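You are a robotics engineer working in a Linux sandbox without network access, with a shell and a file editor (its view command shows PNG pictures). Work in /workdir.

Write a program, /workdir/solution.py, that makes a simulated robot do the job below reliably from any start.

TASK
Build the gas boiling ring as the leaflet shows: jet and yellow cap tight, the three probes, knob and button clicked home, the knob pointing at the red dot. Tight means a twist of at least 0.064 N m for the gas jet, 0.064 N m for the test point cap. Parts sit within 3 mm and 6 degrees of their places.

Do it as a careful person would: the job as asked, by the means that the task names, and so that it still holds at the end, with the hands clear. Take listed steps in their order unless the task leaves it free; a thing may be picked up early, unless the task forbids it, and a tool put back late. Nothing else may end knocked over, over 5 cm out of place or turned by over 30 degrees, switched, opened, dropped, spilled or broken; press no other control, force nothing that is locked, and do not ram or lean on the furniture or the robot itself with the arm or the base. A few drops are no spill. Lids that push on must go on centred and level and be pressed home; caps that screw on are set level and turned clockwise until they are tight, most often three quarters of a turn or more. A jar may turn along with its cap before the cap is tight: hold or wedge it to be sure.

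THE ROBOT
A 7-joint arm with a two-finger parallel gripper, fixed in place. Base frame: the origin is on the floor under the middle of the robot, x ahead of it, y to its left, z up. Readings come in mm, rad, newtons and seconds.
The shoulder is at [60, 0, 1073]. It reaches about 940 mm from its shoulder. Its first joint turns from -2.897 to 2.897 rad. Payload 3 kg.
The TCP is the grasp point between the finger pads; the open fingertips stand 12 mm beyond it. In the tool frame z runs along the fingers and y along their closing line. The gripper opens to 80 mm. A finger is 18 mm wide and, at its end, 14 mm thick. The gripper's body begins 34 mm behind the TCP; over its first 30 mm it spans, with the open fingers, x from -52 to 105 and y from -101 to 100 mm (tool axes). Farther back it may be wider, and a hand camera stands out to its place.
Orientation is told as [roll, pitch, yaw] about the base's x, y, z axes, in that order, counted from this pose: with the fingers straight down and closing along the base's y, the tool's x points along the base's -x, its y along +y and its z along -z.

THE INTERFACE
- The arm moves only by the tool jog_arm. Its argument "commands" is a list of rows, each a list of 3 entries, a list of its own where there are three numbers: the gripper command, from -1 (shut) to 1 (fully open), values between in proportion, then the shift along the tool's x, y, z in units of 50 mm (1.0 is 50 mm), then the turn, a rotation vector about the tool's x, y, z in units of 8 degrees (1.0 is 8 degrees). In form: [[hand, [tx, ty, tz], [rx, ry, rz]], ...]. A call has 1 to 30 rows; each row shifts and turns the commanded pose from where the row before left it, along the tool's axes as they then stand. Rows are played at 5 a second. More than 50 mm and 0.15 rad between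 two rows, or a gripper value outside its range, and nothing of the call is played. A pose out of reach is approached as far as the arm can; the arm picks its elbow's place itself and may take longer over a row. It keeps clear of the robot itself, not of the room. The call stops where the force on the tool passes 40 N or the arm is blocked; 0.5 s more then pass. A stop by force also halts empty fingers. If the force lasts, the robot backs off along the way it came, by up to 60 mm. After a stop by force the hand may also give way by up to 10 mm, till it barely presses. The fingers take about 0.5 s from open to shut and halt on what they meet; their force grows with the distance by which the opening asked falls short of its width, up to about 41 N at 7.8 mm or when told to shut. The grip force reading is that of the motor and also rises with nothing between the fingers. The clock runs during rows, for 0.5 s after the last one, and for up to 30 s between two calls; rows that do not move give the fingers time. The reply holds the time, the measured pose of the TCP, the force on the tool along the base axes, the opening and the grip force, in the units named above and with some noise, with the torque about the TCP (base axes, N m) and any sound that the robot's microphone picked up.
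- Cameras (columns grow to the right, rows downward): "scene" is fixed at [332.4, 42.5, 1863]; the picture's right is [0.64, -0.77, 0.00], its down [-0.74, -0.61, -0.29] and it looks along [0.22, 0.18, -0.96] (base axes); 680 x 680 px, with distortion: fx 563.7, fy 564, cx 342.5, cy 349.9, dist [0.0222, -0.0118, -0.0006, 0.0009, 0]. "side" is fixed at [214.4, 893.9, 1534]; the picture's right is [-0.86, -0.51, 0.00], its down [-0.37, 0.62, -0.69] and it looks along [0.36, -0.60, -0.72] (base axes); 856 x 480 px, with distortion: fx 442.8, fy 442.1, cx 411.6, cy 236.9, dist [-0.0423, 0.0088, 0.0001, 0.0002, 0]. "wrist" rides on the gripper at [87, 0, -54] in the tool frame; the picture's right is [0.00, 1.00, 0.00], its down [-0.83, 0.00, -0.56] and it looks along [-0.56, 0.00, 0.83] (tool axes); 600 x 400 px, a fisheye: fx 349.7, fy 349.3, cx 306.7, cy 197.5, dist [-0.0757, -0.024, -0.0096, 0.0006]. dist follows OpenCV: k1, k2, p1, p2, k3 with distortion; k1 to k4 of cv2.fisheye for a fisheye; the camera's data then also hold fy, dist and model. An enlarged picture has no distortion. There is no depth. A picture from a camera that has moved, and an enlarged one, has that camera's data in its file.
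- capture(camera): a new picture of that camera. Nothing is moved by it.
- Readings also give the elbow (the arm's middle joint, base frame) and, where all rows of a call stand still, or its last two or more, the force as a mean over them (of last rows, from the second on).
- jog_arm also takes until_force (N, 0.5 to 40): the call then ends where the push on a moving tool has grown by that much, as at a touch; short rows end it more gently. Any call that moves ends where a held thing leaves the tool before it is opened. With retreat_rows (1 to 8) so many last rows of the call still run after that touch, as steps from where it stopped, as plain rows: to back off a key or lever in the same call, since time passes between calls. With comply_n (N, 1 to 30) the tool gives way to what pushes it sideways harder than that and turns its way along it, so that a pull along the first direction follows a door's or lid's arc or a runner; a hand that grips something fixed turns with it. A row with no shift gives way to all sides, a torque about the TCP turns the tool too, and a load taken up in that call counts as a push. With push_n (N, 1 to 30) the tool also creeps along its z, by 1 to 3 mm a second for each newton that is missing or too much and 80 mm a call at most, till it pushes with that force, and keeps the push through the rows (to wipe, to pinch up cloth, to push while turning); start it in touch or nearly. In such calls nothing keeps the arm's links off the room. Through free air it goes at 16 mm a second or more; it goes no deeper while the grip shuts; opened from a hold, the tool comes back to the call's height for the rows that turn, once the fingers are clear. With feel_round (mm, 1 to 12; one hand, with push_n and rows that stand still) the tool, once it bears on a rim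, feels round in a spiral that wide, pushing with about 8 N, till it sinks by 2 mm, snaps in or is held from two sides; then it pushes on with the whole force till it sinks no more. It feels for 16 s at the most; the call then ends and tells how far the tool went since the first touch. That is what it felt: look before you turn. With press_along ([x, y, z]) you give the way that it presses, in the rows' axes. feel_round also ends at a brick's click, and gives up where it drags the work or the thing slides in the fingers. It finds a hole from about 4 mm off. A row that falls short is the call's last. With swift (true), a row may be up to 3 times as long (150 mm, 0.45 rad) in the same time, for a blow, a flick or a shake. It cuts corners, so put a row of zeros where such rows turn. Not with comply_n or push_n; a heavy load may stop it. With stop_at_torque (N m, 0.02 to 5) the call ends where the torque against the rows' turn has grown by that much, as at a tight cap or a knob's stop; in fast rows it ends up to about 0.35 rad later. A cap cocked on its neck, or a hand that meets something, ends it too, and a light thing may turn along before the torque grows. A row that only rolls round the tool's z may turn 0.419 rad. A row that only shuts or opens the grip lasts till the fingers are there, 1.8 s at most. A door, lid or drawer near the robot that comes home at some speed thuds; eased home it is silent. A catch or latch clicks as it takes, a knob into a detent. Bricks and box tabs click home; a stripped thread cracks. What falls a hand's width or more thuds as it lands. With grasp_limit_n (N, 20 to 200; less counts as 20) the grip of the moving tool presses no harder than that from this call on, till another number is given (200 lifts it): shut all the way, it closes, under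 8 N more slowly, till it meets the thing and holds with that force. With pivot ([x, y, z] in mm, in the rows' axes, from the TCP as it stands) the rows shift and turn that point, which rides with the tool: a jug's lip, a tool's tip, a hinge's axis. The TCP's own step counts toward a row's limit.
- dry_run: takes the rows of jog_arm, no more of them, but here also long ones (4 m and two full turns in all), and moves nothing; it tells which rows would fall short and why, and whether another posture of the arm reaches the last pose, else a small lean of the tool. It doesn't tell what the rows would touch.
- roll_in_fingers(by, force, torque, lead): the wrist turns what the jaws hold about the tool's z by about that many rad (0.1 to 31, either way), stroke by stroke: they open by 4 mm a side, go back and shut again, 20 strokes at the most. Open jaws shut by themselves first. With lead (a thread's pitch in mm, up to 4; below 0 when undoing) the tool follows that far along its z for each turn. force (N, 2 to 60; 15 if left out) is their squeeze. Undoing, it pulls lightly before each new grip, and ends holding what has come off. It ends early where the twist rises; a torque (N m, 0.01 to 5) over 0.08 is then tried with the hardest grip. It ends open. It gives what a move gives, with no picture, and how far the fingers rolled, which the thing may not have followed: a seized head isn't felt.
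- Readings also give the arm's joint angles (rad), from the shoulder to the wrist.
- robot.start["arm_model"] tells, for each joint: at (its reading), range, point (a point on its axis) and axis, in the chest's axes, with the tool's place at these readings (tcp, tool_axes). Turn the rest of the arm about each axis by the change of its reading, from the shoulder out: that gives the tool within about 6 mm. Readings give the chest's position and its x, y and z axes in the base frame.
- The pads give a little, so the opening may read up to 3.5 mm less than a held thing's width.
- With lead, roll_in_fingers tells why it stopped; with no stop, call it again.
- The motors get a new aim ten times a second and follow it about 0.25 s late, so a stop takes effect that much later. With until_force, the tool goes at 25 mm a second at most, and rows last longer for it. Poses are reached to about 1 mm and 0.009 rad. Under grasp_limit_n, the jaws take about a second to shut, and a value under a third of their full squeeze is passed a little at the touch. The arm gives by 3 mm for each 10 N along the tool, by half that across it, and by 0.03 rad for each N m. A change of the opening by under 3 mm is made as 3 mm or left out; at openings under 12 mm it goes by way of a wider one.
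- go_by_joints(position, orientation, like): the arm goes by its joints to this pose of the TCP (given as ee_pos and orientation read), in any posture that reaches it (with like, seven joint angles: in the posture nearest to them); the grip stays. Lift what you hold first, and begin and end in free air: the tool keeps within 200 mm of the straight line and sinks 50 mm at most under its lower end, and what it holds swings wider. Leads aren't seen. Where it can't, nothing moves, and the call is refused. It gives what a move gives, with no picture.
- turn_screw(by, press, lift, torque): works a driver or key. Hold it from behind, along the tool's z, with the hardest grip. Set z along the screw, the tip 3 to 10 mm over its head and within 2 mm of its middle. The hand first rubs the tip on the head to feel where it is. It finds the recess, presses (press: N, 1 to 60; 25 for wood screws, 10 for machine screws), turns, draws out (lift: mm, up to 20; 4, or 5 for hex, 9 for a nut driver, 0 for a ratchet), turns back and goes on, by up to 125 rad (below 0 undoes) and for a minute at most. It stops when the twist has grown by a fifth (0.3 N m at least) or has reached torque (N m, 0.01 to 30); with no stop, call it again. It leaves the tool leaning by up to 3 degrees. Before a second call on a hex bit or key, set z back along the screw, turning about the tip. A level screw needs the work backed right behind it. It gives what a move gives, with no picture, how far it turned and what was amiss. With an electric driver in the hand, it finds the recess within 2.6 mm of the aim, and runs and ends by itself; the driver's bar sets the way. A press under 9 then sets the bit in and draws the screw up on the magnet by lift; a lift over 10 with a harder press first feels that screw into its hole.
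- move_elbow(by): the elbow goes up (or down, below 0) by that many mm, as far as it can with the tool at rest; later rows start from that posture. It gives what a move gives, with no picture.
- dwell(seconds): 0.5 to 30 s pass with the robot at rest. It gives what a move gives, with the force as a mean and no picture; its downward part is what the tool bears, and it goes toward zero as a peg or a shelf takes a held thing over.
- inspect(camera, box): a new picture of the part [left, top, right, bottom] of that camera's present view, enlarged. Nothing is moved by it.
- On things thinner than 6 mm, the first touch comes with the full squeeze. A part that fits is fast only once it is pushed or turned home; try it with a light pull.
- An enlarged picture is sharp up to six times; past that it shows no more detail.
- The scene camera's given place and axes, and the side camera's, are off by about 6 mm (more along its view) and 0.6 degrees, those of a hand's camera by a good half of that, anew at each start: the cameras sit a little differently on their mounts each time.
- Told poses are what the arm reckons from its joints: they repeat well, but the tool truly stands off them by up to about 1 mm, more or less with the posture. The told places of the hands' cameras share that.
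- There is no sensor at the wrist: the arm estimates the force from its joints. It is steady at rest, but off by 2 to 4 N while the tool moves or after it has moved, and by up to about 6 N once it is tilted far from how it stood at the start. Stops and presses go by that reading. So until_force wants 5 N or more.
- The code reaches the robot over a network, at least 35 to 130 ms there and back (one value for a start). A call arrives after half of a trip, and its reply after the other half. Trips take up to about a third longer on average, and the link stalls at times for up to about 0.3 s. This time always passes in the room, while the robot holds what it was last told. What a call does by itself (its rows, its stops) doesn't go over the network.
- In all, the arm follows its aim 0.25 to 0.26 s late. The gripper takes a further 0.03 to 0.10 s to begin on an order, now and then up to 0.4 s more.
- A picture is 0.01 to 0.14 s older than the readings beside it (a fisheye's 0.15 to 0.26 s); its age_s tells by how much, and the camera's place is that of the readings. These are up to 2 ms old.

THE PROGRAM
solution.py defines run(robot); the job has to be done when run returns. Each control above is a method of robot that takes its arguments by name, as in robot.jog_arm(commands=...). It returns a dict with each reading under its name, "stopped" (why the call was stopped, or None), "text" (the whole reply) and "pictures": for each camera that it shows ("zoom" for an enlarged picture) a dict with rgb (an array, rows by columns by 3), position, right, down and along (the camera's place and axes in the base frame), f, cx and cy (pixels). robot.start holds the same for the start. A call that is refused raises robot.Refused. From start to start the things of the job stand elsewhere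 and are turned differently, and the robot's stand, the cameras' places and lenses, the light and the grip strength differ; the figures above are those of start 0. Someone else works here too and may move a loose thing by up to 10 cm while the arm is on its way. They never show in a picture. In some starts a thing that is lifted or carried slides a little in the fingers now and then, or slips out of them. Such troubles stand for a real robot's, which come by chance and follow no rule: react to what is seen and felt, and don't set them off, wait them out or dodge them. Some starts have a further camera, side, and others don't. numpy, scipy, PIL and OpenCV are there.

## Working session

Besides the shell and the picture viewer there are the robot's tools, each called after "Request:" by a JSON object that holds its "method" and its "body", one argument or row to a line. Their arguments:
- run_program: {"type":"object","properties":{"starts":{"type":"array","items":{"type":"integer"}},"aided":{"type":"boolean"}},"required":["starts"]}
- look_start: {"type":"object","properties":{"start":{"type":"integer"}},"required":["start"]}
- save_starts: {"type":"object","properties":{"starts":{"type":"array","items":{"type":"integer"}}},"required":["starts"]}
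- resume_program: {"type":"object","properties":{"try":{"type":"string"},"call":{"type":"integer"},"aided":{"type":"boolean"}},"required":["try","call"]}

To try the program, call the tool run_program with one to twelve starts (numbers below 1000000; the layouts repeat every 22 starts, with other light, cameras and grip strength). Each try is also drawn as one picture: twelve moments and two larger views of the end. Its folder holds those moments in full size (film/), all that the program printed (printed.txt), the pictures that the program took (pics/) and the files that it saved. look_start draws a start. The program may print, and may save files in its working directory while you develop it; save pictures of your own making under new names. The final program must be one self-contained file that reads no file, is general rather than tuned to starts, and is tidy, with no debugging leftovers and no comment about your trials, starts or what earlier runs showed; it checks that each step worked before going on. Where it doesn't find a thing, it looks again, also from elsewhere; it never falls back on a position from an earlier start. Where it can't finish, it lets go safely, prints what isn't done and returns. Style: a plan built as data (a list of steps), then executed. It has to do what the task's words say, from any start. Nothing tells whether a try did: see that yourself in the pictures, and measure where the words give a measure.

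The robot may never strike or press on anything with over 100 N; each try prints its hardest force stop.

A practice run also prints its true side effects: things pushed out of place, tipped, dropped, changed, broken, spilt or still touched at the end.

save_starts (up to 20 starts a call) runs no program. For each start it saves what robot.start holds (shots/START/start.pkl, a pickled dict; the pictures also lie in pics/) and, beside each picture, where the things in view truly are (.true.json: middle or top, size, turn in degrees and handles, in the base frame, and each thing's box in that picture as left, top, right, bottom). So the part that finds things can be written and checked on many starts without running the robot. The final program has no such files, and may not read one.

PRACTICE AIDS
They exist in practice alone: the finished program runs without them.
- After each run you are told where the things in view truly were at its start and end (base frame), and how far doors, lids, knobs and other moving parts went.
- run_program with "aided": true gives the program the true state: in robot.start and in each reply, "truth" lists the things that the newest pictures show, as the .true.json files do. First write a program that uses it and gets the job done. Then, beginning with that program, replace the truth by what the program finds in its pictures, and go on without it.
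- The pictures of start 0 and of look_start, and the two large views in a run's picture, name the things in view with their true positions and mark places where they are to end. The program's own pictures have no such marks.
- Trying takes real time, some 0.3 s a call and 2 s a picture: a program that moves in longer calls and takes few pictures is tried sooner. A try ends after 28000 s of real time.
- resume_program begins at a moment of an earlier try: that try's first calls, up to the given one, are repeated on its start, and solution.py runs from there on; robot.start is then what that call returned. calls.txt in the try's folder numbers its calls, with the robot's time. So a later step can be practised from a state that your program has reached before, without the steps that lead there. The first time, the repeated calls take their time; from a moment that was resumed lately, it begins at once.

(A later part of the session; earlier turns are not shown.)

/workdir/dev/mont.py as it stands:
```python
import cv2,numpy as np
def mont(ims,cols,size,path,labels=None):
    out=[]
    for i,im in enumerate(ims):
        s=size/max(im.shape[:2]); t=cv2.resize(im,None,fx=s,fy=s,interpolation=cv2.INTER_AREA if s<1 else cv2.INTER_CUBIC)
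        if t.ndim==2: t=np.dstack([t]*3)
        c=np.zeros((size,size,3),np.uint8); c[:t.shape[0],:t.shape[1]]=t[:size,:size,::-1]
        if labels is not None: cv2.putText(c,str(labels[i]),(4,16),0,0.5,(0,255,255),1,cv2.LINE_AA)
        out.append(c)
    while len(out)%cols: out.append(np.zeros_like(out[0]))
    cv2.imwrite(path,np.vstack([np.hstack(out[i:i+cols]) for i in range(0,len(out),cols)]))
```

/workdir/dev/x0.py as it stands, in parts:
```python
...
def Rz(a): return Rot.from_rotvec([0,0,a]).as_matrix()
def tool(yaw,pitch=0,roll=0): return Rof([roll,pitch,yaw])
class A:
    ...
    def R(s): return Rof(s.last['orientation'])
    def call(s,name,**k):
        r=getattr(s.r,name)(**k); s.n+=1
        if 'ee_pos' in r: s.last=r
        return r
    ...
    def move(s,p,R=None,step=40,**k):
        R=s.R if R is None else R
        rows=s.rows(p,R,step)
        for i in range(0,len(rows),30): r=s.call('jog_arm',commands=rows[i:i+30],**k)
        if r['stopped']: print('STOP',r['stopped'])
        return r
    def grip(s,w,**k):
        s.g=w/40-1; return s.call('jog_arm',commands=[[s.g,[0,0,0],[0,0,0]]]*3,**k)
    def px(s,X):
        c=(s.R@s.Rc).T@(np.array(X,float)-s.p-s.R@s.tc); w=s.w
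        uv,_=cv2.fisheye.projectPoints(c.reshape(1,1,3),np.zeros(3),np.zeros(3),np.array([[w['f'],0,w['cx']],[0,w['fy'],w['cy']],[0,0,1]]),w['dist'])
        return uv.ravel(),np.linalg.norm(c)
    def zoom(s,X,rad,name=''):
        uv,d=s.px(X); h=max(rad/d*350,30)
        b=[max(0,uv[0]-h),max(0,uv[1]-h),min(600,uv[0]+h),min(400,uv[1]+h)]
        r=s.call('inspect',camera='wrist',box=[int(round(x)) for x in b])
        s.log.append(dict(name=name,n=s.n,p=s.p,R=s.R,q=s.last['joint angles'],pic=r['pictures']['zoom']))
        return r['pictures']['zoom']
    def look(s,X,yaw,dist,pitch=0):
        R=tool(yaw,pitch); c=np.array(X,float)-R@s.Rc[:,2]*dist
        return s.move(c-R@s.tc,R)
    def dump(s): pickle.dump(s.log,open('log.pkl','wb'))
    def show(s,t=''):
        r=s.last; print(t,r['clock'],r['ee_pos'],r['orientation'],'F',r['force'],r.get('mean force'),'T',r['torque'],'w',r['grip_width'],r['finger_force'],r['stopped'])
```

View /workdir/v/a.png

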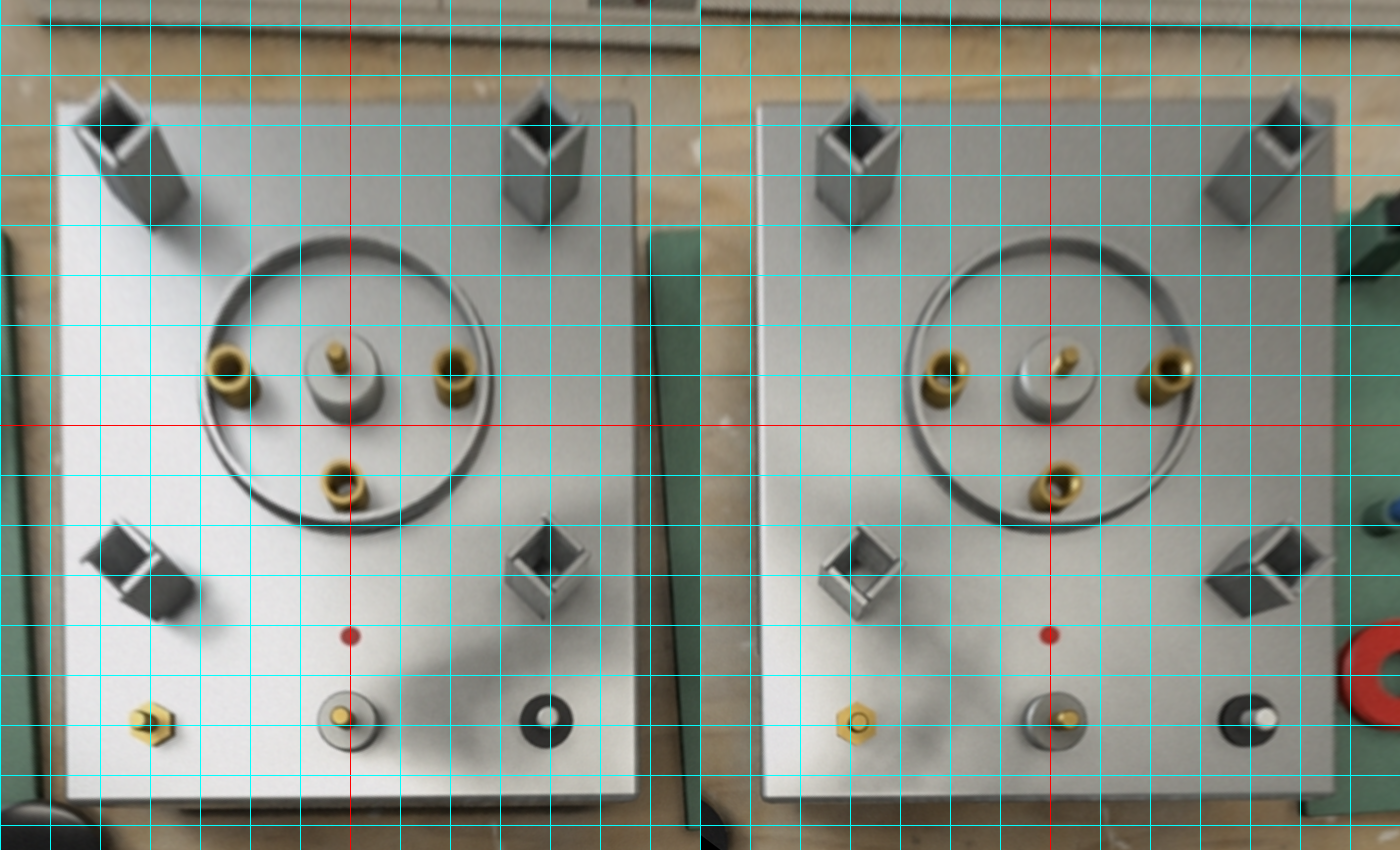

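```bash
cd /workdir; mkdir -p src; cat > src/a_geom.py <<'E'
"""Builds the gas boiling ring as its leaflet shows."""
import itertools
from dataclasses import dataclass, field

import cv2
import numpy as np
from scipy import ndimage
from scipy.spatial.transform import Rotation

# ---------------------------------------------------------------- poses (4 x 4, mm)

X, Y, Z = np.eye(3)


def unit(v):
    v = np.asarray(v, float)
    return v / (np.linalg.norm(v, axis=-1, keepdims=True) + 1e-12)


def pose(place=(0, 0, 0), turn=(0, 0, 0)):
    """A pose from a place and a rotation vector or matrix."""
    T = np.eye(4)
    turn = np.asarray(turn, float)
    T[:3, :3] = turn if turn.ndim == 2 else cv2.Rodrigues(turn)[0]
    T[:3, 3] = place
    return T


def spin(axis, angle):
    return pose(turn=np.asarray(axis, float) * angle)


def inverse(T):
    return pose(-T[:3, :3].T @ T[:3, 3], T[:3, :3].T)


def apply(T, points):
    return np.asarray(points, float) @ T[:3, :3].T + T[:3, 3]


def shifted(T, by):
    return pose(by) @ T


def rotvec(T):
    return Rotation.from_matrix(T[:3, :3]).as_rotvec()


def angle_between(a, b):
    return float(np.arccos(np.clip(unit(a) @ unit(b), -1, 1)))


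def wrapped(angle, period=2 * np.pi):
    return (angle + period / 2) % period - period / 2


def heading(v):
    return float(np.arctan2(v[1], v[0]))


def level(angle):
    return np.array([np.cos(angle), np.sin(angle), 0.0])


def swing(a, b):
    """The shortest turn that takes direction a to direction b."""
    axis = np.cross(a, b)
    if np.linalg.norm(axis) < 1e-9:
        axis = np.cross(a, X if abs(unit(a)[0]) < 0.9 else Y)
    return spin(unit(axis), angle_between(a, b))


# ---------------------------------------------------------------- solids and their visible edges

def lathe(profile, sides=32, at=None):
    """A solid of revolution from (radius, height) corners that run anticlockwise."""
    angles = 2 * np.pi * np.arange(sides) / sides
    corners, rings = [], []
    for r, z in profile:
        count = sides if r > 0 else 1
        rings.append([len(corners) + i % count for i in range(sides)])
        corners += [(r * np.cos(a), r * np.sin(a), z) for a in angles[:count]]
    faces = []
    for low, high in zip(rings, rings[1:] + rings[:1]):
        for i in range(sides):
            j = (i + 1) % sides
            face = list(dict.fromkeys([low[i], low[j], high[j], high[i]]))
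            if len(face) > 2:
                faces.append(face)
    return apply(np.eye(4) if at is None else at, corners), faces


def peg(radius, low, high, bevel=0.0, sides=32, at=None):
    top = [(radius, high - bevel), (radius - bevel, high)] if bevel else [(radius, high)]
    return lathe([(0, low), (radius, low), *top, (0, high)], sides, at)


def prism(outline, low, high, at=None):
    """A convex anticlockwise outline drawn out along z."""
    n = len(outline)
    corners = [(x, y, z) for z in (low, high) for x, y in outline]
    faces = [list(range(n))[::-1], list(range(n, 2 * n))]
    faces += [[i, (i + 1) % n, n + (i + 1) % n, n + i] for i in range(n)]
    return apply(np.eye(4) if at is None else at, corners), faces


def block(xs, ys, zs, at=None):
    return prism([(xs[0], ys[0]), (xs[1], ys[0]), (xs[1], ys[1]), (xs[0], ys[1])], *zs, at)


class Mesh:
    """Closed solids, with the edges that a camera can see of them."""

    def __init__(self, *solids):
        triangles, normals, edges, first = [], [], {}, 0
        for corners, faces in solids:
            for face in faces:
                a, b, c = corners[face[:3]]
                normals.append(unit(np.cross(b - a, c - a)))
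                face = [first + i for i in face]
                triangles += [(face[0], i, j, len(normals) - 1) for i, j in zip(face[1:], face[2:])]
                for i, j in zip(face, face[1:] + face[:1]):
                    edges.setdefault((min(i, j), max(i, j)), []).append(len(normals) - 1)
            first += len(corners)
        self.corners = np.vstack([corners for corners, _ in solids])
        normals, triangles = np.array(normals), np.array(triangles)
        self.triangles, self.facing = triangles[:, :3], normals[triangles[:, 3]]
        sides = normals[np.array(list(edges.values()))]
        bend = np.sum(sides[:, 0] * sides[:, 1], axis=1)
        bent = bend < 0.9999
        self.edges, self.sides, self.sharp = np.array(list(edges))[bent], sides[bent], bend[bent] < 0.87

    def hides(self, eye, points):
        """Which of the points lie behind the solids, seen from the eye."""
        corners = self.corners[self.triangles] - eye
        front = np.sum(corners[:, 0] * self.facing, axis=1) < -1e-6
        corners, facing, rays = corners[front], self.facing[front], points - eye
        hidden = np.zeros(len(points), bool)
        if not len(points) or not len(corners):
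            return hidden
        walls = np.cross(corners, np.roll(corners, -1, axis=1)).astype(np.float32)
        i, j = np.nonzero((rays.astype(np.float32) @ walls[:, 0].T <= 0)
                          & (rays.astype(np.float32) @ walls[:, 1].T <= 0))
        keep = np.sum(rays[i] * walls[j, 2], axis=1) <= 0
        i, j = i[keep], j[keep]
        share = np.sum(corners[j, 0] * facing[j], axis=1) / (np.sum(rays[i] * facing[j], axis=1) - 1e-12)
        hidden[i[(share > 0) & ((1 - share) * np.linalg.norm(rays[i], axis=1) > 0.4)]] = True
        return hidden

    def outline(self, eye, spacing):
        """Points on the visible edges: the edge's two corners, the share along it, and if it is a rim."""
        a, b = self.corners[self.edges[:, 0]], self.corners[self.edges[:, 1]]
        front = np.einsum('eij,ej->ei', self.sides, eye - a) > 0
        rim = front[:, 0] != front[:, 1]
        shown = np.nonzero(rim | (self.sharp & front.any(axis=1)))[0]
        lengths = np.linalg.norm(np.cross(b - a, unit(eye - a))[shown], axis=1)
        ends = np.cumsum(lengths)
        marks = np.arange(spacing / 2, ends[-1], spacing)
        which = np.searchsorted(ends, marks)
        share = 1 - (ends[which] - marks) / lengths[which]
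        which = shown[which]
        seen = ~self.hides(eye, a[which] + share[:, None] * (b - a)[which])
        return self.edges[which[seen]], share[seen], rim[which[seen]]

    def along(self, edges, share):
        a, b = self.corners[edges[:, 0]], self.corners[edges[:, 1]]
        return a + share[:, None] * (b - a), unit(b - a)
E
cat > src/b_fit.py <<'E'


# ---------------------------------------------------------------- pictures and edge fitting

class View:
    """An undistorted picture with the camera's told pose."""

    def __init__(self, picture, mount=None, tool=None, opening=None):
        self.rgb = np.ascontiguousarray(picture['rgb'])
        self.f, self.middle = picture['f'], np.array([picture['cx'], picture['cy']])
        axes = np.array([picture['right'], picture['down'], picture['along']], float).T
        self.told = pose(picture['position'], Rotation.from_matrix(axes).as_matrix())
        self.camera = self.told if mount is None else self.told @ mount
        self.tool, self.opening = tool, opening
        self.size = np.array(self.rgb.shape[1::-1])
        self._smooth = {}

    @property
    def eye(self):
        return self.camera[:3, 3]

    def flatten(self, points):
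        return points[..., :2] / np.maximum(points[..., 2:], 1e-3) * self.f + self.middle

    def project(self, points):
        return self.flatten(apply(inverse(self.camera), points))

    def rays(self, pixels):
        flat = (np.asarray(pixels, float) - self.middle) / self.f
        return unit(np.concatenate([flat, np.ones_like(flat[..., :1])], axis=-1)) @ self.camera[:3, :3].T

    def on_plane(self, pixels, height):
        rays = self.rays(pixels)
        return self.eye + rays * (height - self.eye[2]) / np.minimum(rays[..., 2:], -1e-3)

    def scale(self, point):
        """Pixels to a mm at that point."""
        return self.f / max(apply(inverse(self.camera), point)[2], 1.0)

    def inside(self, pixels, margin=0.0):
        return np.all((pixels >= margin) & (pixels <= self.size - 1 - margin), axis=-1)

    def smooth(self, sigma):
        """The picture blurred, on a scale that gives dark and light parts a like contrast."""
        sigma = round(2 ** (round(2 * np.log2(sigma)) / 2), 2)
        if sigma not in self._smooth:
            tones = cv2.GaussianBlur(self.rgb.astype(np.float32), (0, 0), sigma)
            self._smooth[sigma] = 20 * np.sqrt(tones + 8)
        return self._smooth[sigma]

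    def sample(self, pixels, sigma=1.0):
        pixels = np.atleast_2d(pixels).astype(np.float32)
        grid = pixels.reshape(len(pixels), -1, 2)
        out = cv2.remap(self.smooth(sigma), grid, None, cv2.INTER_LINEAR, borderMode=cv2.BORDER_REPLICATE)
        return out.reshape(*pixels.shape[:-1], 3)

    def colours(self, pixels):
        return (self.sample(pixels, 1.4) / 20) ** 2 - 8


class Trace:
    """A mesh's visible edges in one view, each with the picture's edges that cross its normal."""

    def __init__(self, view, mesh, T, reach, count, screens=(), only=None):
        self.view = view
        eye = apply(inverse(T), view.eye)
        corners = view.project(apply(T, mesh.corners))
        low, high = np.clip(corners.min(0), 0, view.size), np.clip(corners.max(0), 0, view.size)
        focus = view.eye + view.rays((low + high) / 2) * np.linalg.norm(eye - mesh.corners.mean(0))
        self.scale = view.scale(focus)
        spacing = max(5 * np.linalg.norm(high - low) / count, 2.0) / self.scale
        edges, share, rim = mesh.outline(eye, spacing)
        points, tangents = mesh.along(edges, share)
        world = apply(T, points)
        pixels = view.project(world)
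        keep = view.inside(pixels, 4) & (apply(inverse(view.camera), world)[:, 2] > 10)
        if only is not None:
            keep &= only(points)
        for screen, S in screens:
            keep[keep] = ~screen.hides(apply(inverse(S), view.eye), apply(inverse(S), world[keep]))
        self.shown = keep.mean() if len(keep) else 0.0
        self.edges, self.share, self.rim = edges[keep], share[keep], rim[keep]
        self.points, self.pixels = points[keep], pixels[keep]
        way = unit(view.project(apply(T, self.points + 0.1 * tangents[keep])) - self.pixels)
        self.normals = way[:, ::-1] * [1, -1]
        self._search(way, reach * self.scale)

    def _search(self, way, reach):
        step = max(reach / 14, 0.7)
        half = int(max(reach / step, 4)) + 2
        if not len(way):
            self.offsets = self.strength = np.zeros((0, 2 * half - 3))
            return
        across = np.arange(-half, half + 1) * step
        sigma = max(0.9 * step, 1.0)
        grid = (self.pixels[:, None, None] + across[None, :, None, None] * self.normals[:, None, None]
                + np.array([-2.0, 0, 2.0])[None, None, :, None] * sigma * way[:, None, None])
        tones = self.view.sample(grid, sigma)
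        slope = np.linalg.norm((tones[:, 2:] - tones[:, :-2]).mean(axis=2), axis=-1) / (2 * step)
        drift = np.linalg.norm(tones[:, 2:-2, 2] - tones[:, 2:-2, 0], axis=-1) / (4 * sigma)
        a, b, c = slope[:, :-2], slope[:, 1:-1], slope[:, 2:]
        contrast = np.maximum(b - 1.2 * drift, 0) * np.hypot(sigma, 1.2) * 1.45
        peak = (b > a) & (b >= c) & (contrast > 3.5)
        self.offsets = across[2:-2] + step * 0.5 * (a - c) / np.minimum(a - 2 * b + c, -1e-6)
        self.strength = np.where(peak, contrast / (contrast + 12), 0)

    def match(self, seen, tolerance):
        """The misses (mm) of the points, given in camera axes, and the weight of each."""
        moved = self.slide(seen)
        miss = moved[:, None] - self.offsets / self.scale
        worth = self.strength / (1 + (miss / tolerance) ** 2)
        best = np.argmax(worth, axis=1)[:, None]
        miss = np.take_along_axis(miss, best, 1)[:, 0]
        return miss, np.take_along_axis(self.strength, best, 1)[:, 0] / (1 + (miss / tolerance) ** 2) ** 2

    def slide(self, seen):
        return np.sum((self.view.flatten(seen) - self.pixels) * self.normals, axis=1) / self.scale


def adjust(traces, seen, values, spread, reach, centre=0.0, rounds=5):
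    """Robust least squares: seen(values) gives each trace's points in its camera's axes."""
    values, spread = np.array(values, float), np.array(spread, float)
    nudges = np.diag(np.minimum(spread * 1e-2, 1e-3))
    now = seen(values)
    moved = np.concatenate([t.slide(p) for t, p in zip(traces, now)])
    slopes = np.array([(np.concatenate([t.slide(p) for t, p in zip(traces, seen(values + d))]) - moved) / d.sum()
                       for d in nudges]).T
    for tolerance in reach * np.geomspace(0.7, 0.25, rounds):
        pairs = [t.match(p, max(tolerance, 0.6 / t.scale)) for t, p in zip(traces, now)]
        miss, weight = (np.concatenate(part) for part in zip(*pairs))
        weight = weight / (reach * 0.8) ** 2
        normal = slopes.T @ (slopes * weight[:, None]) + np.diag(spread ** -2)
        values -= np.linalg.solve(normal, slopes.T @ (miss * weight) + (values - centre) / spread ** 2)
        now = seen(values)
    return values
E
cat > dev/lib.py <<'E'
import glob,pickle,sys,os,json,time
sys.path.insert(0,'/workdir/dev')
from mont import mont
for _f in sorted(glob.glob('/workdir/src/*.py')):
    exec(compile(open(_f).read(),_f,'exec'))
np.set_printoptions(precision=2,suppress=True,linewidth=170)
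def draw(view,mesh,T,count=700,im=None,screens=(),col=None):
    im=view.rgb.copy() if im is None else im
    t=Trace(view,mesh,T,0.5,count,screens)
    if not len(t.points): return im
    m,w=t.match(apply(inverse(view.camera)@T,t.points),max(0.25,1/t.scale))
    for p,ww in zip(t.pixels,w):
        cv2.circle(im,(int(p[0]*8),int(p[1]*8)),8,col or ((0,255,0) if ww>0.15 else (255,0,255)),-1,cv2.LINE_AA,3)
    return im
E
cat > dev/fitbase.py <<'E'
from lib import *
L=pickle.load(open('runs/005_start3/log.pkl','rb'))
P0=dict(w=120,yf=-170,yb=120,rp=44,pr=8.5,pi=5.5,ph=12,wo=60,wi=56,wh=8,wb=1.5,br=14.5,bh=12,sr=4,sh=21,rs=114,so=11,si=8,sz=26,sz2=25,dy=-105,dr=4,ky=-140,kr=12,kh=7,ksr=3.5,ksh=17,tx=82,hr=9,hh=5,tr=4,th=13,qr=11,qh=2,qsr=4,qsh=11,bb=0.8,sb=0.8)
def solids(p):
    g=type('g',(),p); at=lambda x,y,a=0:pose((x,y,0),(0,0,a))
    S=[lathe([(g.wi,0),(g.wo,0),(g.wo,g.wh-g.wb),(g.wo-g.wb,g.wh),(g.wi,g.wh)],48),peg(g.br,0,g.bh,g.bb),peg(g.sr,g.bh,g.sh,g.sb,16)]
    for x,y in((-1,0),(1,0),(0,-1)): S.append(lathe([(g.pi,0),(g.pr,0),(g.pr,g.ph),(g.pi,g.ph)],24,at(x*g.rp,y*g.rp)))
    for k in range(4):
        a=np.pi/4+k*np.pi/2; r2=2**.5
        S.append(lathe([(g.si*r2,0),(g.so*r2,0),(g.so*r2,g.sz),(g.si*r2,g.sz)],4,at(g.rs*np.cos(a),g.rs*np.sin(a))))
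    S+=[peg(g.dr,-1,0.05,0,24,at(0,g.dy)),peg(g.kr,0,g.kh,g.bb,32,at(0,g.ky)),peg(g.ksr,g.kh,g.ksh,0,16,at(0,g.ky)),
        peg(g.hr,0,g.hh,0,6,at(-g.tx,g.ky,np.pi/6)),peg(g.tr,g.hh,g.th,g.sb,16,at(-g.tx,g.ky)),peg(g.qr,0,g.qh,0,32,at(g.tx,g.ky)),peg(g.qsr,g.qh,g.qsh,0,16,at(g.tx,g.ky))]
    S.append(block((-g.w,g.w),(g.yf,g.yb),(-60,0)))
    return S
if __name__=='__main__':
    V=[View(l['pic']) for l in L[:20]]
    keys=list(P0); p=dict(P0); mesh=Mesh(*solids(p))
    T0=pose((548,182,806),(0,0,np.radians(-93)))@pose((0,15,0))
    v=np.zeros(12)
    def unpack(v): return T0@pose(v[:3],v[3:6]),pose(v[6:9],v[9:12])
    only=lambda q:(q[:,2]>-0.5)&(np.abs(q[:,0])<115)&(q[:,1]>-160)&(q[:,1]<110)
    for reach,dims in((8,0),(6,0),(4,0),(3,0),(2,0),(2,1),(1.5,1),(1.5,1),(1,1),(1,1),(0.6,1),(0.6,1)):
        T,M=unpack(v)
        for w in V: w.camera=w.told@M
        use=V if reach<4 else V[::4]
        tr=[Trace(w,mesh,T,reach,900,only=only if reach<5 else None) for w in use]
        def seen(x):
            T,M=unpack(x)
            if dims: mesh.corners=np.vstack([c for c,_ in solids(dict(zip(keys,x[12:])))])
            return [apply(inverse(t.view.told@M)@T,mesh.along(t.edges,t.share)[0]) for t in tr]
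        x=np.r_[v,[p[k] for k in keys] if dims else []]
        sp=[10,10,10,.001,.001,.05,3,3,3,.008,.008,.008]+([0.01 if k=='ky' and 0 else 1.5 for k in keys] if dims else [])
        x=adjust(tr,seen,x,sp,reach,np.r_[np.zeros(12),x[12:]])
        v=x[:12]
        if dims: p=dict(zip(keys,x[12:])); mesh=Mesh(*solids(p))
        print(reach,v[:3],np.degrees(v[3:6]),v[6:9],np.degrees(v[9:]))
    print({k:round(float(x),2) for k,x in p.items()}); T,M=unpack(v); print(T)
    pickle.dump((T,M,p),open('dev/base3.pkl','wb'))
    for w in V: w.camera=w.told@M
    mont([draw(V[i],mesh,T,2000) for i in (1,2,3,5,6,7)],3,600,'v/a.png')
E
time python3 dev/fitbase.py
```

```text
8 [-0.19 -0.24 -2.68] [-0.    0.    0.32] [ 0.13 -0.07 -0.33] [ 0.91 -0.15 -0.09]
6 [-0.52  0.17 -2.45] [-0.01  0.    0.5 ] [ 0.01 -2.85 -2.26] [ 0.58 -0.14 -0.08]
4 [-0.64  0.45 -2.42] [-0.01 -0.    0.41] [-0.11 -4.25 -3.17] [ 0.39 -0.08 -0.03]
3 [-0.6   0.47 -1.78] [-0.03 -0.01  0.47] [ 0.05 -4.46 -3.35] [ 0.36 -0.12 -0.08]
2 [-0.54  0.47 -1.49] [ 0.01 -0.01  0.46] [-0.12 -4.47 -3.43] [ 0.37 -0.1  -0.06]
2 [-0.54  0.39 -0.89] [-0.03 -0.01  0.49] [ 0.06 -4.72 -3.1 ] [ 0.31 -0.14 -0.11]
1.5 [-0.55  0.33 -0.35] [-0.02 -0.01  0.52] [ 0.09 -4.25 -2.53] [ 0.34 -0.14 -0.13]
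1.5 [-0.54  0.28  0.27] [-0.04 -0.02  0.52] [ 0.07 -3.98 -2.22] [ 0.32 -0.14 -0.13]
1 [-0.54  0.24  0.49] [-0.06 -0.03  0.54] [ 0.06 -3.8  -1.77] [ 0.32 -0.14 -0.15]
1 [-0.54  0.2   1.15] [-0.05 -0.04  0.54] [ 0.05 -3.35 -1.67] [ 0.33 -0.14 -0.16]
0.6 [-0.54  0.19  1.32] [-0.05 -0.06  0.58] [ 0.03 -3.12 -1.4 ] [ 0.36 -0.13 -0.19]
0.6 [-0.55  0.18  1.64] [-0.05 -0.05  0.59] [-0.01 -2.83 -1.35] [ 0.37 -0.12 -0.21]
{'w': 120.0, 'yf': -170.0, 'yb': 120.0, 'rp': 44.22, 'pr': 8.47, 'pi': 5.27, 'ph': 12.12, 'wo': 60.13, 'wi': 55.49, 'wh': 6.04, 'wb': 2.93, 'br': 14.89, 'bh': 12.71, 'sr': 3.78, 'sh': 21.15, 'rs': 112.48, 'so': 11.33, 'si': 8.51, 'sz': 25.9, 'sz2': 25.0, 'dy': -101.43, 'dr': 3.74, 'ky': -137.48, 'kr': 12.07, 'kh': 8.48, 'ksr': 3.95, 'ksh': 17.92, 'tx': 80.26, 'hr': 8.99, 'hh': 4.8, 'tr': 3.89, 'th': 13.89, 'qr': 10.85, 'qh': 3.67, 'qsr': 4.08, 'qsh': 11.57, 'bb': 1.06, 'sb': 0.89}
[[ -0.04   1.     0.   563.19]
 [ -1.    -0.04   0.   181.75]
 [  0.    -0.     1.   807.64]
 [  0.     0.     0.     1.  ]]
real	0m17.656s
user	0m29.979s
sys	0m0.970s
```

View /workdir/v/a.png

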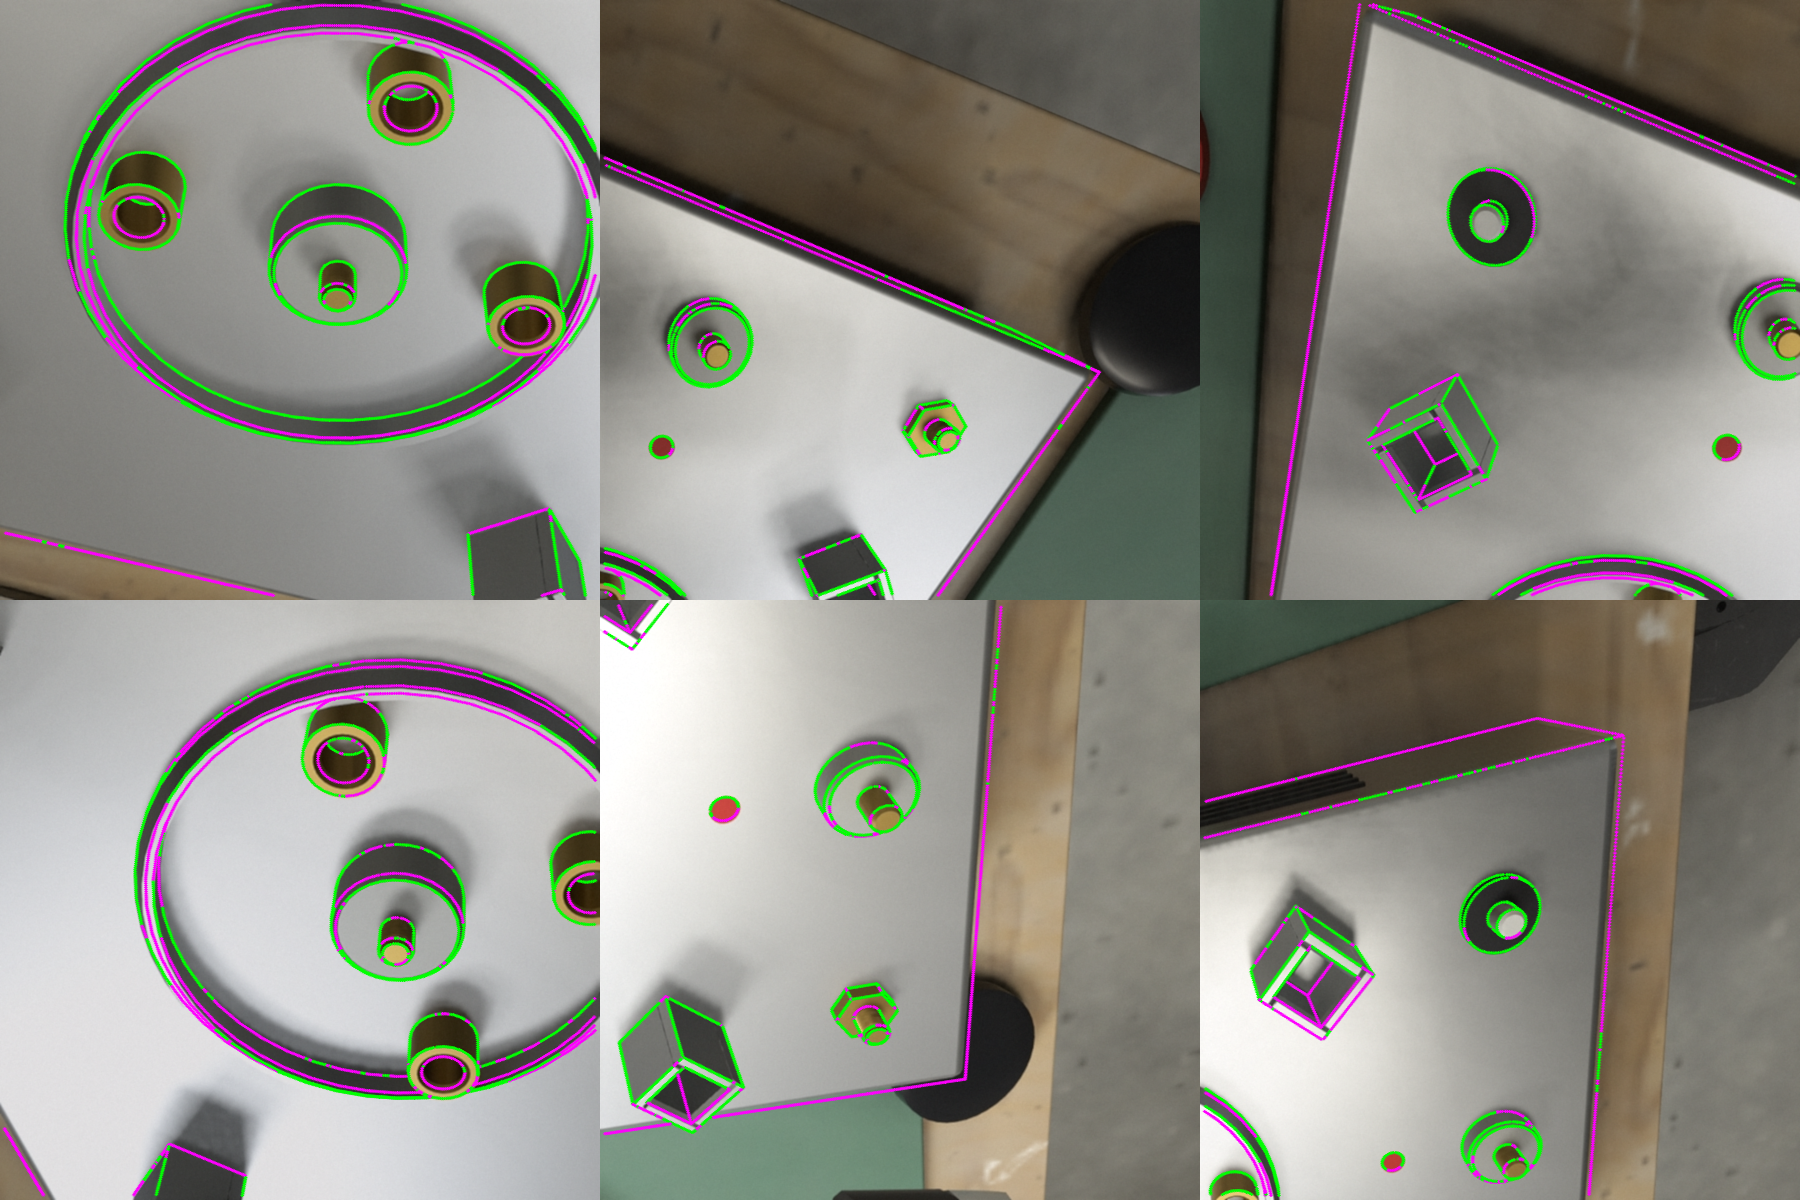

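```bash
cd /workdir; cat > dev/e2.py <<'E'
def run(robot):
    a=A(robot)
    T={}
    for t in robot.start['truth']: T.setdefault(t['name'],[]).append(t)
    c=np.array([563.2,181.7,808]); Rb=Rz(np.radians(-92.4))
    def fix(cam,X,rad,name):
        p=robot.start['pictures'][cam]; d=(np.array(X)-p['position'])@np.array([p['right'],p['down'],p['along']]).T
        uv=d[:2]/d[2]*p['f']+[p['cx'],p['cy']]; h=rad/d[2]*p['f']
        r=a.call('inspect',camera=cam,box=[int(uv[0]-h),int(uv[1]-h),int(uv[0]+h),int(uv[1]+h)])
        a.log.append(dict(name=name,n=a.n,p=a.p,R=a.R,pic=r['pictures']['zoom']))
    a.move([a.p[0],a.p[1],1050])
    a.move([500,150,950],tool(0.3))
    for w in (80,50,20,0):
        a.grip(w); a.call('dwell',seconds=0.5); a.show('w')
        a.zoom(a.p,max(w/2+18,24),f'f{a.last["grip_width"]}')
    a.grip(80)
    s=robot.start['pictures']['side']['position']; print(s)
    u=(np.array([500,150,0])-s); yaw=np.arctan2(u[1],u[0])
    for dy in (np.pi,np.pi/2):
        a.move([450,350,1150],tool((yaw+dy+1.2)%(2*np.pi)-1.2,0)); a.show(); fix('side',a.p+[0,0,70],170,'side'); fix('side',a.p,60,'side')
    for yaw,pitch,dist in ((0.3,0.35,200),(0.3,-0.25,220),(1.8,0,190),(-1.2,0.2,190),(3.0,0.3,230),(0.9,0.5,330)):
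        a.move([a.p[0],a.p[1],max(a.p[2],960)])
        a.look(c+Rb@[0,-40,0],yaw,dist,pitch); a.call('dwell',seconds=0.5); a.show()
        for n,d,r in (('mid',[0,0,8],66),('knob',[0,-128,8],36),('tp',[-80,-108,10],48),('btn',[80,-108,10],48),('b1',[80,80,10],30),('b2',[-80,80,10],30)):
            uv,_=a.px(c+Rb@d)
            if 60<uv[0]<540 and 30<uv[1]<330: a.zoom(c+Rb@d,r,n)
    a.dump()
E
cat dev/x0.py dev/e2.py > solution.py
```

```text
(no output)
```

Request:
{"method": "run_program", "body": {
  "starts": [3],
  "aided": true
}}

```text
start 3: the program crashed; ended at 22 s after 17 calls; force stops 0; side effects: none; picture: runs/006_start3/film.png
truly, at the start (base frame, mm): gas boiling ring middle [548.0, 182.0, 788.0], turned -93.0 degrees; spill ring middle [613.0, 466.0, 757.0], turned 118.0 degrees; burner body middle [467.0, 709.0, 762.0], turned -117.0 degrees; flame ring middle [394.0, 525.0, 757.0], turned -33.0 degrees; burner cap middle [378.0, 359.0, 752.0], turned 111.0 degrees; pan rest middle [622.0, -6.0, 787.0], turned 1.0 degrees; pan rest middle [623.0, -66.0, 787.0], turned 1.0 degrees; pan rest middle [624.0, -126.0, 787.0], turned 1.0 degrees; pan rest middle [625.0, -186.0, 787.0], turned 1.0 degrees; knob bezel middle [443.0, -13.0, 752.0], turned -89.0 degrees; gas jet middle [525.0, -287.0, 747.0], turned 63.0 degrees; igniter middle [524.0, -67.0, 774.0], turned -89.0 degrees; thermocouple middle [525.0, -122.0, 776.0], turned -89.0 degrees; pilot burner middle [523.0, -12.0, 773.0], turned -89.0 degrees; gas knob middle [379.0, -56.0, 762.0], turned -171.0 degrees; spark button middle [482.0, -117.0, 756.0], turned 136.0 degrees
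truly, at the end (base frame, mm): gas boiling ring middle [548.0, 182.0, 788.0], turned -93.0 degrees; spill ring middle [613.0, 466.0, 757.0], turned 118.0 degrees; burner body middle [467.0, 709.0, 762.0], turned -117.0 degrees; flame ring middle [394.0, 525.0, 757.0], turned -33.0 degrees; burner cap middle [378.0, 359.0, 752.0], turned 111.0 degrees; pan rest middle [622.0, -6.0, 787.0], turned 1.0 degrees; pan rest middle [623.0, -66.0, 787.0], turned 1.0 degrees; pan rest middle [624.0, -126.0, 787.0], turned 1.0 degrees; pan rest middle [625.0, -186.0, 787.0], turned 1.0 degrees; knob bezel middle [443.0, -13.0, 752.0], turned -89.0 degrees; gas jet middle [525.0, -287.0, 747.0], turned 63.0 degrees; igniter middle [524.0, -67.0, 774.0], turned -89.0 degrees; thermocouple middle [525.0, -122.0, 776.0], turned -89.0 degrees; pilot burner middle [523.0, -12.0, 773.0], turned -89.0 degrees; gas knob middle [379.0, -56.0, 762.0], turned -171.0 degrees; spark button middle [482.0, -117.0, 756.0], turned 136.0 degrees
w 5.7 [499.2, 149.9, 949.9] [0.002, -0.003, 0.302] F [-1.0, -0.1, -0.9] [-0.98, -0.12, -0.9] T [-0.05, -0.05, 0.23] w 80.0 0.1 None
w 8.3 [499.3, 149.9, 949.9] [0.002, -0.003, 0.302] F [-1.0, 0.0, -0.9] [-0.96, -0.11, -0.91] T [-0.06, -0.05, 0.24] w 49.9 0.0 None
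w 11.0 [499.2, 149.9, 949.9] [0.002, -0.003, 0.302] F [-1.0, -0.1, -0.9] [-1.0, -0.14, -0.94] T [-0.06, -0.06, 0.23] w 19.9 0.2 None
w 13.7 [499.2, 149.9, 949.9] [0.002, -0.003, 0.302] F [-1.0, -0.2, -0.9] [-1.02, -0.13, -0.92] T [-0.04, -0.06, 0.24] w 0.0 28.5 None
[ -63.1 -451.7 1448.7]
 21.4 [451.6, 344.8, 1144.8] [0.0, -0.005, -2.245] F [-0.2, -0.7, -0.4] None T [0.16, -0.01, 0.23] w 80.0 0.1 None
Traceback (most recent call last):
  File "solution.py", line 74, in run
    a.move([450,350,1150],tool((yaw+dy+1.2)%(2*np.pi)-1.2,0)); a.show(); fix('side',a.p+[0,0,70],170,'side'); fix('side',a.p,60,'side')
                                                                         ~~~^^^^^^^^^^^^^^^^^^^^^^^^^^^^^^^^
  File "solution.py", line 63, in fix
    r=a.call('inspect',camera=cam,box=[int(uv[0]-h),int(uv[1]-h),int(uv[0]+h),int(uv[1]+h)])
  File "solution.py", line 19, in call
    r=getattr(s.r,name)(**k); s.n+=1
Refused: -138 is not a number from 0 to 480
```

```bash
cd /workdir; python3 - <<'E'
s=open('dev/e2.py').read()
i=s.index("    s=robot.start['pictures']['side']"); j=s.index("    for yaw,pitch,dist")
s=s[:i]+"""    for roll,pitch in ((0,-1.3),(1.3,0)):
        a.move([560,260,1150],tool(0.3,0,0)); a.move([560,260,1150],tool(0.3,pitch,roll)); a.show(); fix('scene',a.p-a.R[:,2]*90,170,'side'); fix('scene',a.p-a.R[:,2]*20,65,'side')
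    a.move([500,200,1100],tool(0.3,0,0))
"""+s[j:]
s=s.replace("(1.8,0,190),(-1.2,0.2,190),(3.0,0.3,230)","(-1.2,0.2,190),(1.8,0,190),(3.0,0.3,230)")
open('dev/e2.py','w').write(s)
E
cat dev/x0.py dev/e2.py > solution.py
```

```text
(no output)
```

Request:
{"method": "run_program", "body": {
  "starts": [3],
  "aided": true
}}

```text
start 3: the program ran to its end; ended at 66 s after 73 calls; force stops 0; side effects: none; picture: runs/007_start3/film.png
truly, at the start (base frame, mm): gas boiling ring middle [548.0, 182.0, 788.0], turned -93.0 degrees; spill ring middle [613.0, 466.0, 757.0], turned 118.0 degrees; burner body middle [467.0, 709.0, 762.0], turned -117.0 degrees; flame ring middle [394.0, 525.0, 757.0], turned -33.0 degrees; burner cap middle [378.0, 359.0, 752.0], turned 111.0 degrees; pan rest middle [622.0, -6.0, 787.0], turned 1.0 degrees; pan rest middle [623.0, -66.0, 787.0], turned 1.0 degrees; pan rest middle [624.0, -126.0, 787.0], turned 1.0 degrees; pan rest middle [625.0, -186.0, 787.0], turned 1.0 degrees; knob bezel middle [443.0, -13.0, 752.0], turned -89.0 degrees; gas jet middle [525.0, -287.0, 747.0], turned 63.0 degrees; igniter middle [524.0, -67.0, 774.0], turned -89.0 degrees; thermocouple middle [525.0, -122.0, 776.0], turned -89.0 degrees; pilot burner middle [523.0, -12.0, 773.0], turned -89.0 degrees; gas knob middle [379.0, -56.0, 762.0], turned -171.0 degrees; spark button middle [482.0, -117.0, 756.0], turned 136.0 degrees
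truly, at the end (base frame, mm): gas boiling ring middle [548.0, 182.0, 788.0], turned -93.0 degrees; spill ring middle [613.0, 466.0, 757.0], turned 118.0 degrees; burner body middle [467.0, 709.0, 762.0], turned -117.0 degrees; flame ring middle [394.0, 525.0, 757.0], turned -33.0 degrees; burner cap middle [378.0, 359.0, 752.0], turned 111.0 degrees; pan rest middle [622.0, -6.0, 787.0], turned 1.0 degrees; pan rest middle [623.0, -66.0, 787.0], turned 1.0 degrees; pan rest middle [624.0, -126.0, 787.0], turned 1.0 degrees; pan rest middle [625.0, -186.0, 787.0], turned 1.0 degrees; knob bezel middle [443.0, -13.0, 752.0], turned -89.0 degrees; gas jet middle [525.0, -287.0, 747.0], turned 63.0 degrees; igniter middle [524.0, -67.0, 774.0], turned -89.0 degrees; thermocouple middle [525.0, -122.0, 776.0], turned -89.0 degrees; pilot burner middle [523.0, -12.0, 773.0], turned -89.0 degrees; gas knob middle [379.0, -56.0, 762.0], turned -171.0 degrees; spark button middle [482.0, -117.0, 756.0], turned 136.0 degrees
w 5.7 [499.5, 149.9, 950.5] [0.002, 0.002, 0.3] F [-1.0, -0.2, -1.0] [-1.05, -0.24, -0.99] T [-0.06, -0.05, 0.22] w 80.0 0.1 None
w 8.3 [499.5, 149.9, 950.5] [0.002, 0.002, 0.3] F [-1.0, -0.2, -1.0] [-1.04, -0.24, -1.0] T [-0.07, -0.05, 0.22] w 49.9 0.1 None
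w 11.0 [499.5, 149.9, 950.5] [0.002, 0.002, 0.3] F [-1.1, -0.2, -1.0] [-1.08, -0.27, -1.02] T [-0.07, -0.06, 0.22] w 19.9 0.0 None
w 13.6 [499.5, 149.9, 950.5] [0.002, 0.002, 0.3] F [-1.1, -0.3, -1.0] [-1.1, -0.26, -1.01] T [-0.06, -0.05, 0.22] w 0.0 28.9 None
 22.8 [560.2, 260.9, 1148.8] [-0.015, -1.304, 0.318] F [-1.9, 0.7, -0.9] None T [0.09, -0.02, 0.14] w 80.0 0.0 None
 28.7 [559.1, 259.9, 1149.8] [1.297, -0.004, 0.302] F [-1.2, 0.3, -2.9] None T [0.24, 0.19, -0.07] w 80.0 0.2 None
 35.1 [535.3, 187.9, 920.5] [0.007, 0.353, 0.304] F [-1.1, -0.9, 0.9] [-1.1, -0.87, 0.83] T [0.17, -0.04, 0.34] w 80.0 0.0 None
 39.3 [459.1, 163.5, 923.1] [-0.003, -0.246, 0.3] F [-1.5, -0.8, -1.5] [-1.56, -0.79, -1.51] T [0.19, 0.07, 0.26] w 80.0 0.0 None
 45.1 [523.6, 182.4, 913.0] [0.004, 0.203, -1.199] F [0.0, -0.7, -1.4] [-0.07, -0.66, -1.45] T [0.22, -0.06, 0.09] w 80.0 0.1 None
 53.2 [527.4, 164.6, 910.4] [0.0, 0.007, 1.798] F [-1.4, -0.1, -0.7] [-1.39, -0.2, -0.75] T [-0.12, -0.22, 0.13] w 80.0 0.0 None
 58.5 [523.2, 183.7, 951.0] [-0.003, 0.297, 3.002] F [-1.1, -0.2, -0.7] [-1.05, -0.27, -0.76] T [-0.02, -0.03, 0.15] w 80.0 0.1 None
 65.1 [534.8, 197.5, 1047.9] [0.0, 0.499, 0.901] F [1.6, 0.9, 1.1] [1.55, 0.85, 1.08] T [-0.07, -0.11, 0.22] w 80.0 0.0 None
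```

```bash
cd /workdir; cat > /tmp/m.py <<'E'
import sys;sys.path.insert(0,'dev')
from lib import *
L=pickle.load(open('runs/007_start3/log.pkl','rb'))
print([(i,l['name']) for i,l in enumerate(L)])
mont([l['pic']['rgb'] for l in L[:8]],4,480,'v/a.png',[l['name'] for l in L])
E
python3 /tmp/m.py
```

```text
[(0, 'f80.0'), (1, 'f49.9'), (2, 'f19.9'), (3, 'f0.0'), (4, 'side'), (5, 'side'), (6, 'side'), (7, 'side'), (8, 'mid'), (9, 'knob'), (10, 'tp'), (11, 'btn'), (12, 'b1'), (13, 'mid'), (14, 'knob'), (15, 'tp'), (16, 'btn'), (17, 'b1'), (18, 'b2'), (19, 'mid'), (20, 'knob'), (21, 'btn'), (22, 'b2'), (23, 'mid'), (24, 'knob'), (25, 'tp'), (26, 'btn'), (27, 'b2'), (28, 'mid'), (29, 'knob'), (30, 'tp'), (31, 'btn'), (32, 'b2'), (33, 'mid'), (34, 'knob'), (35, 'tp'), (36, 'btn'), (37, 'b1'), (38, 'b2')]
```

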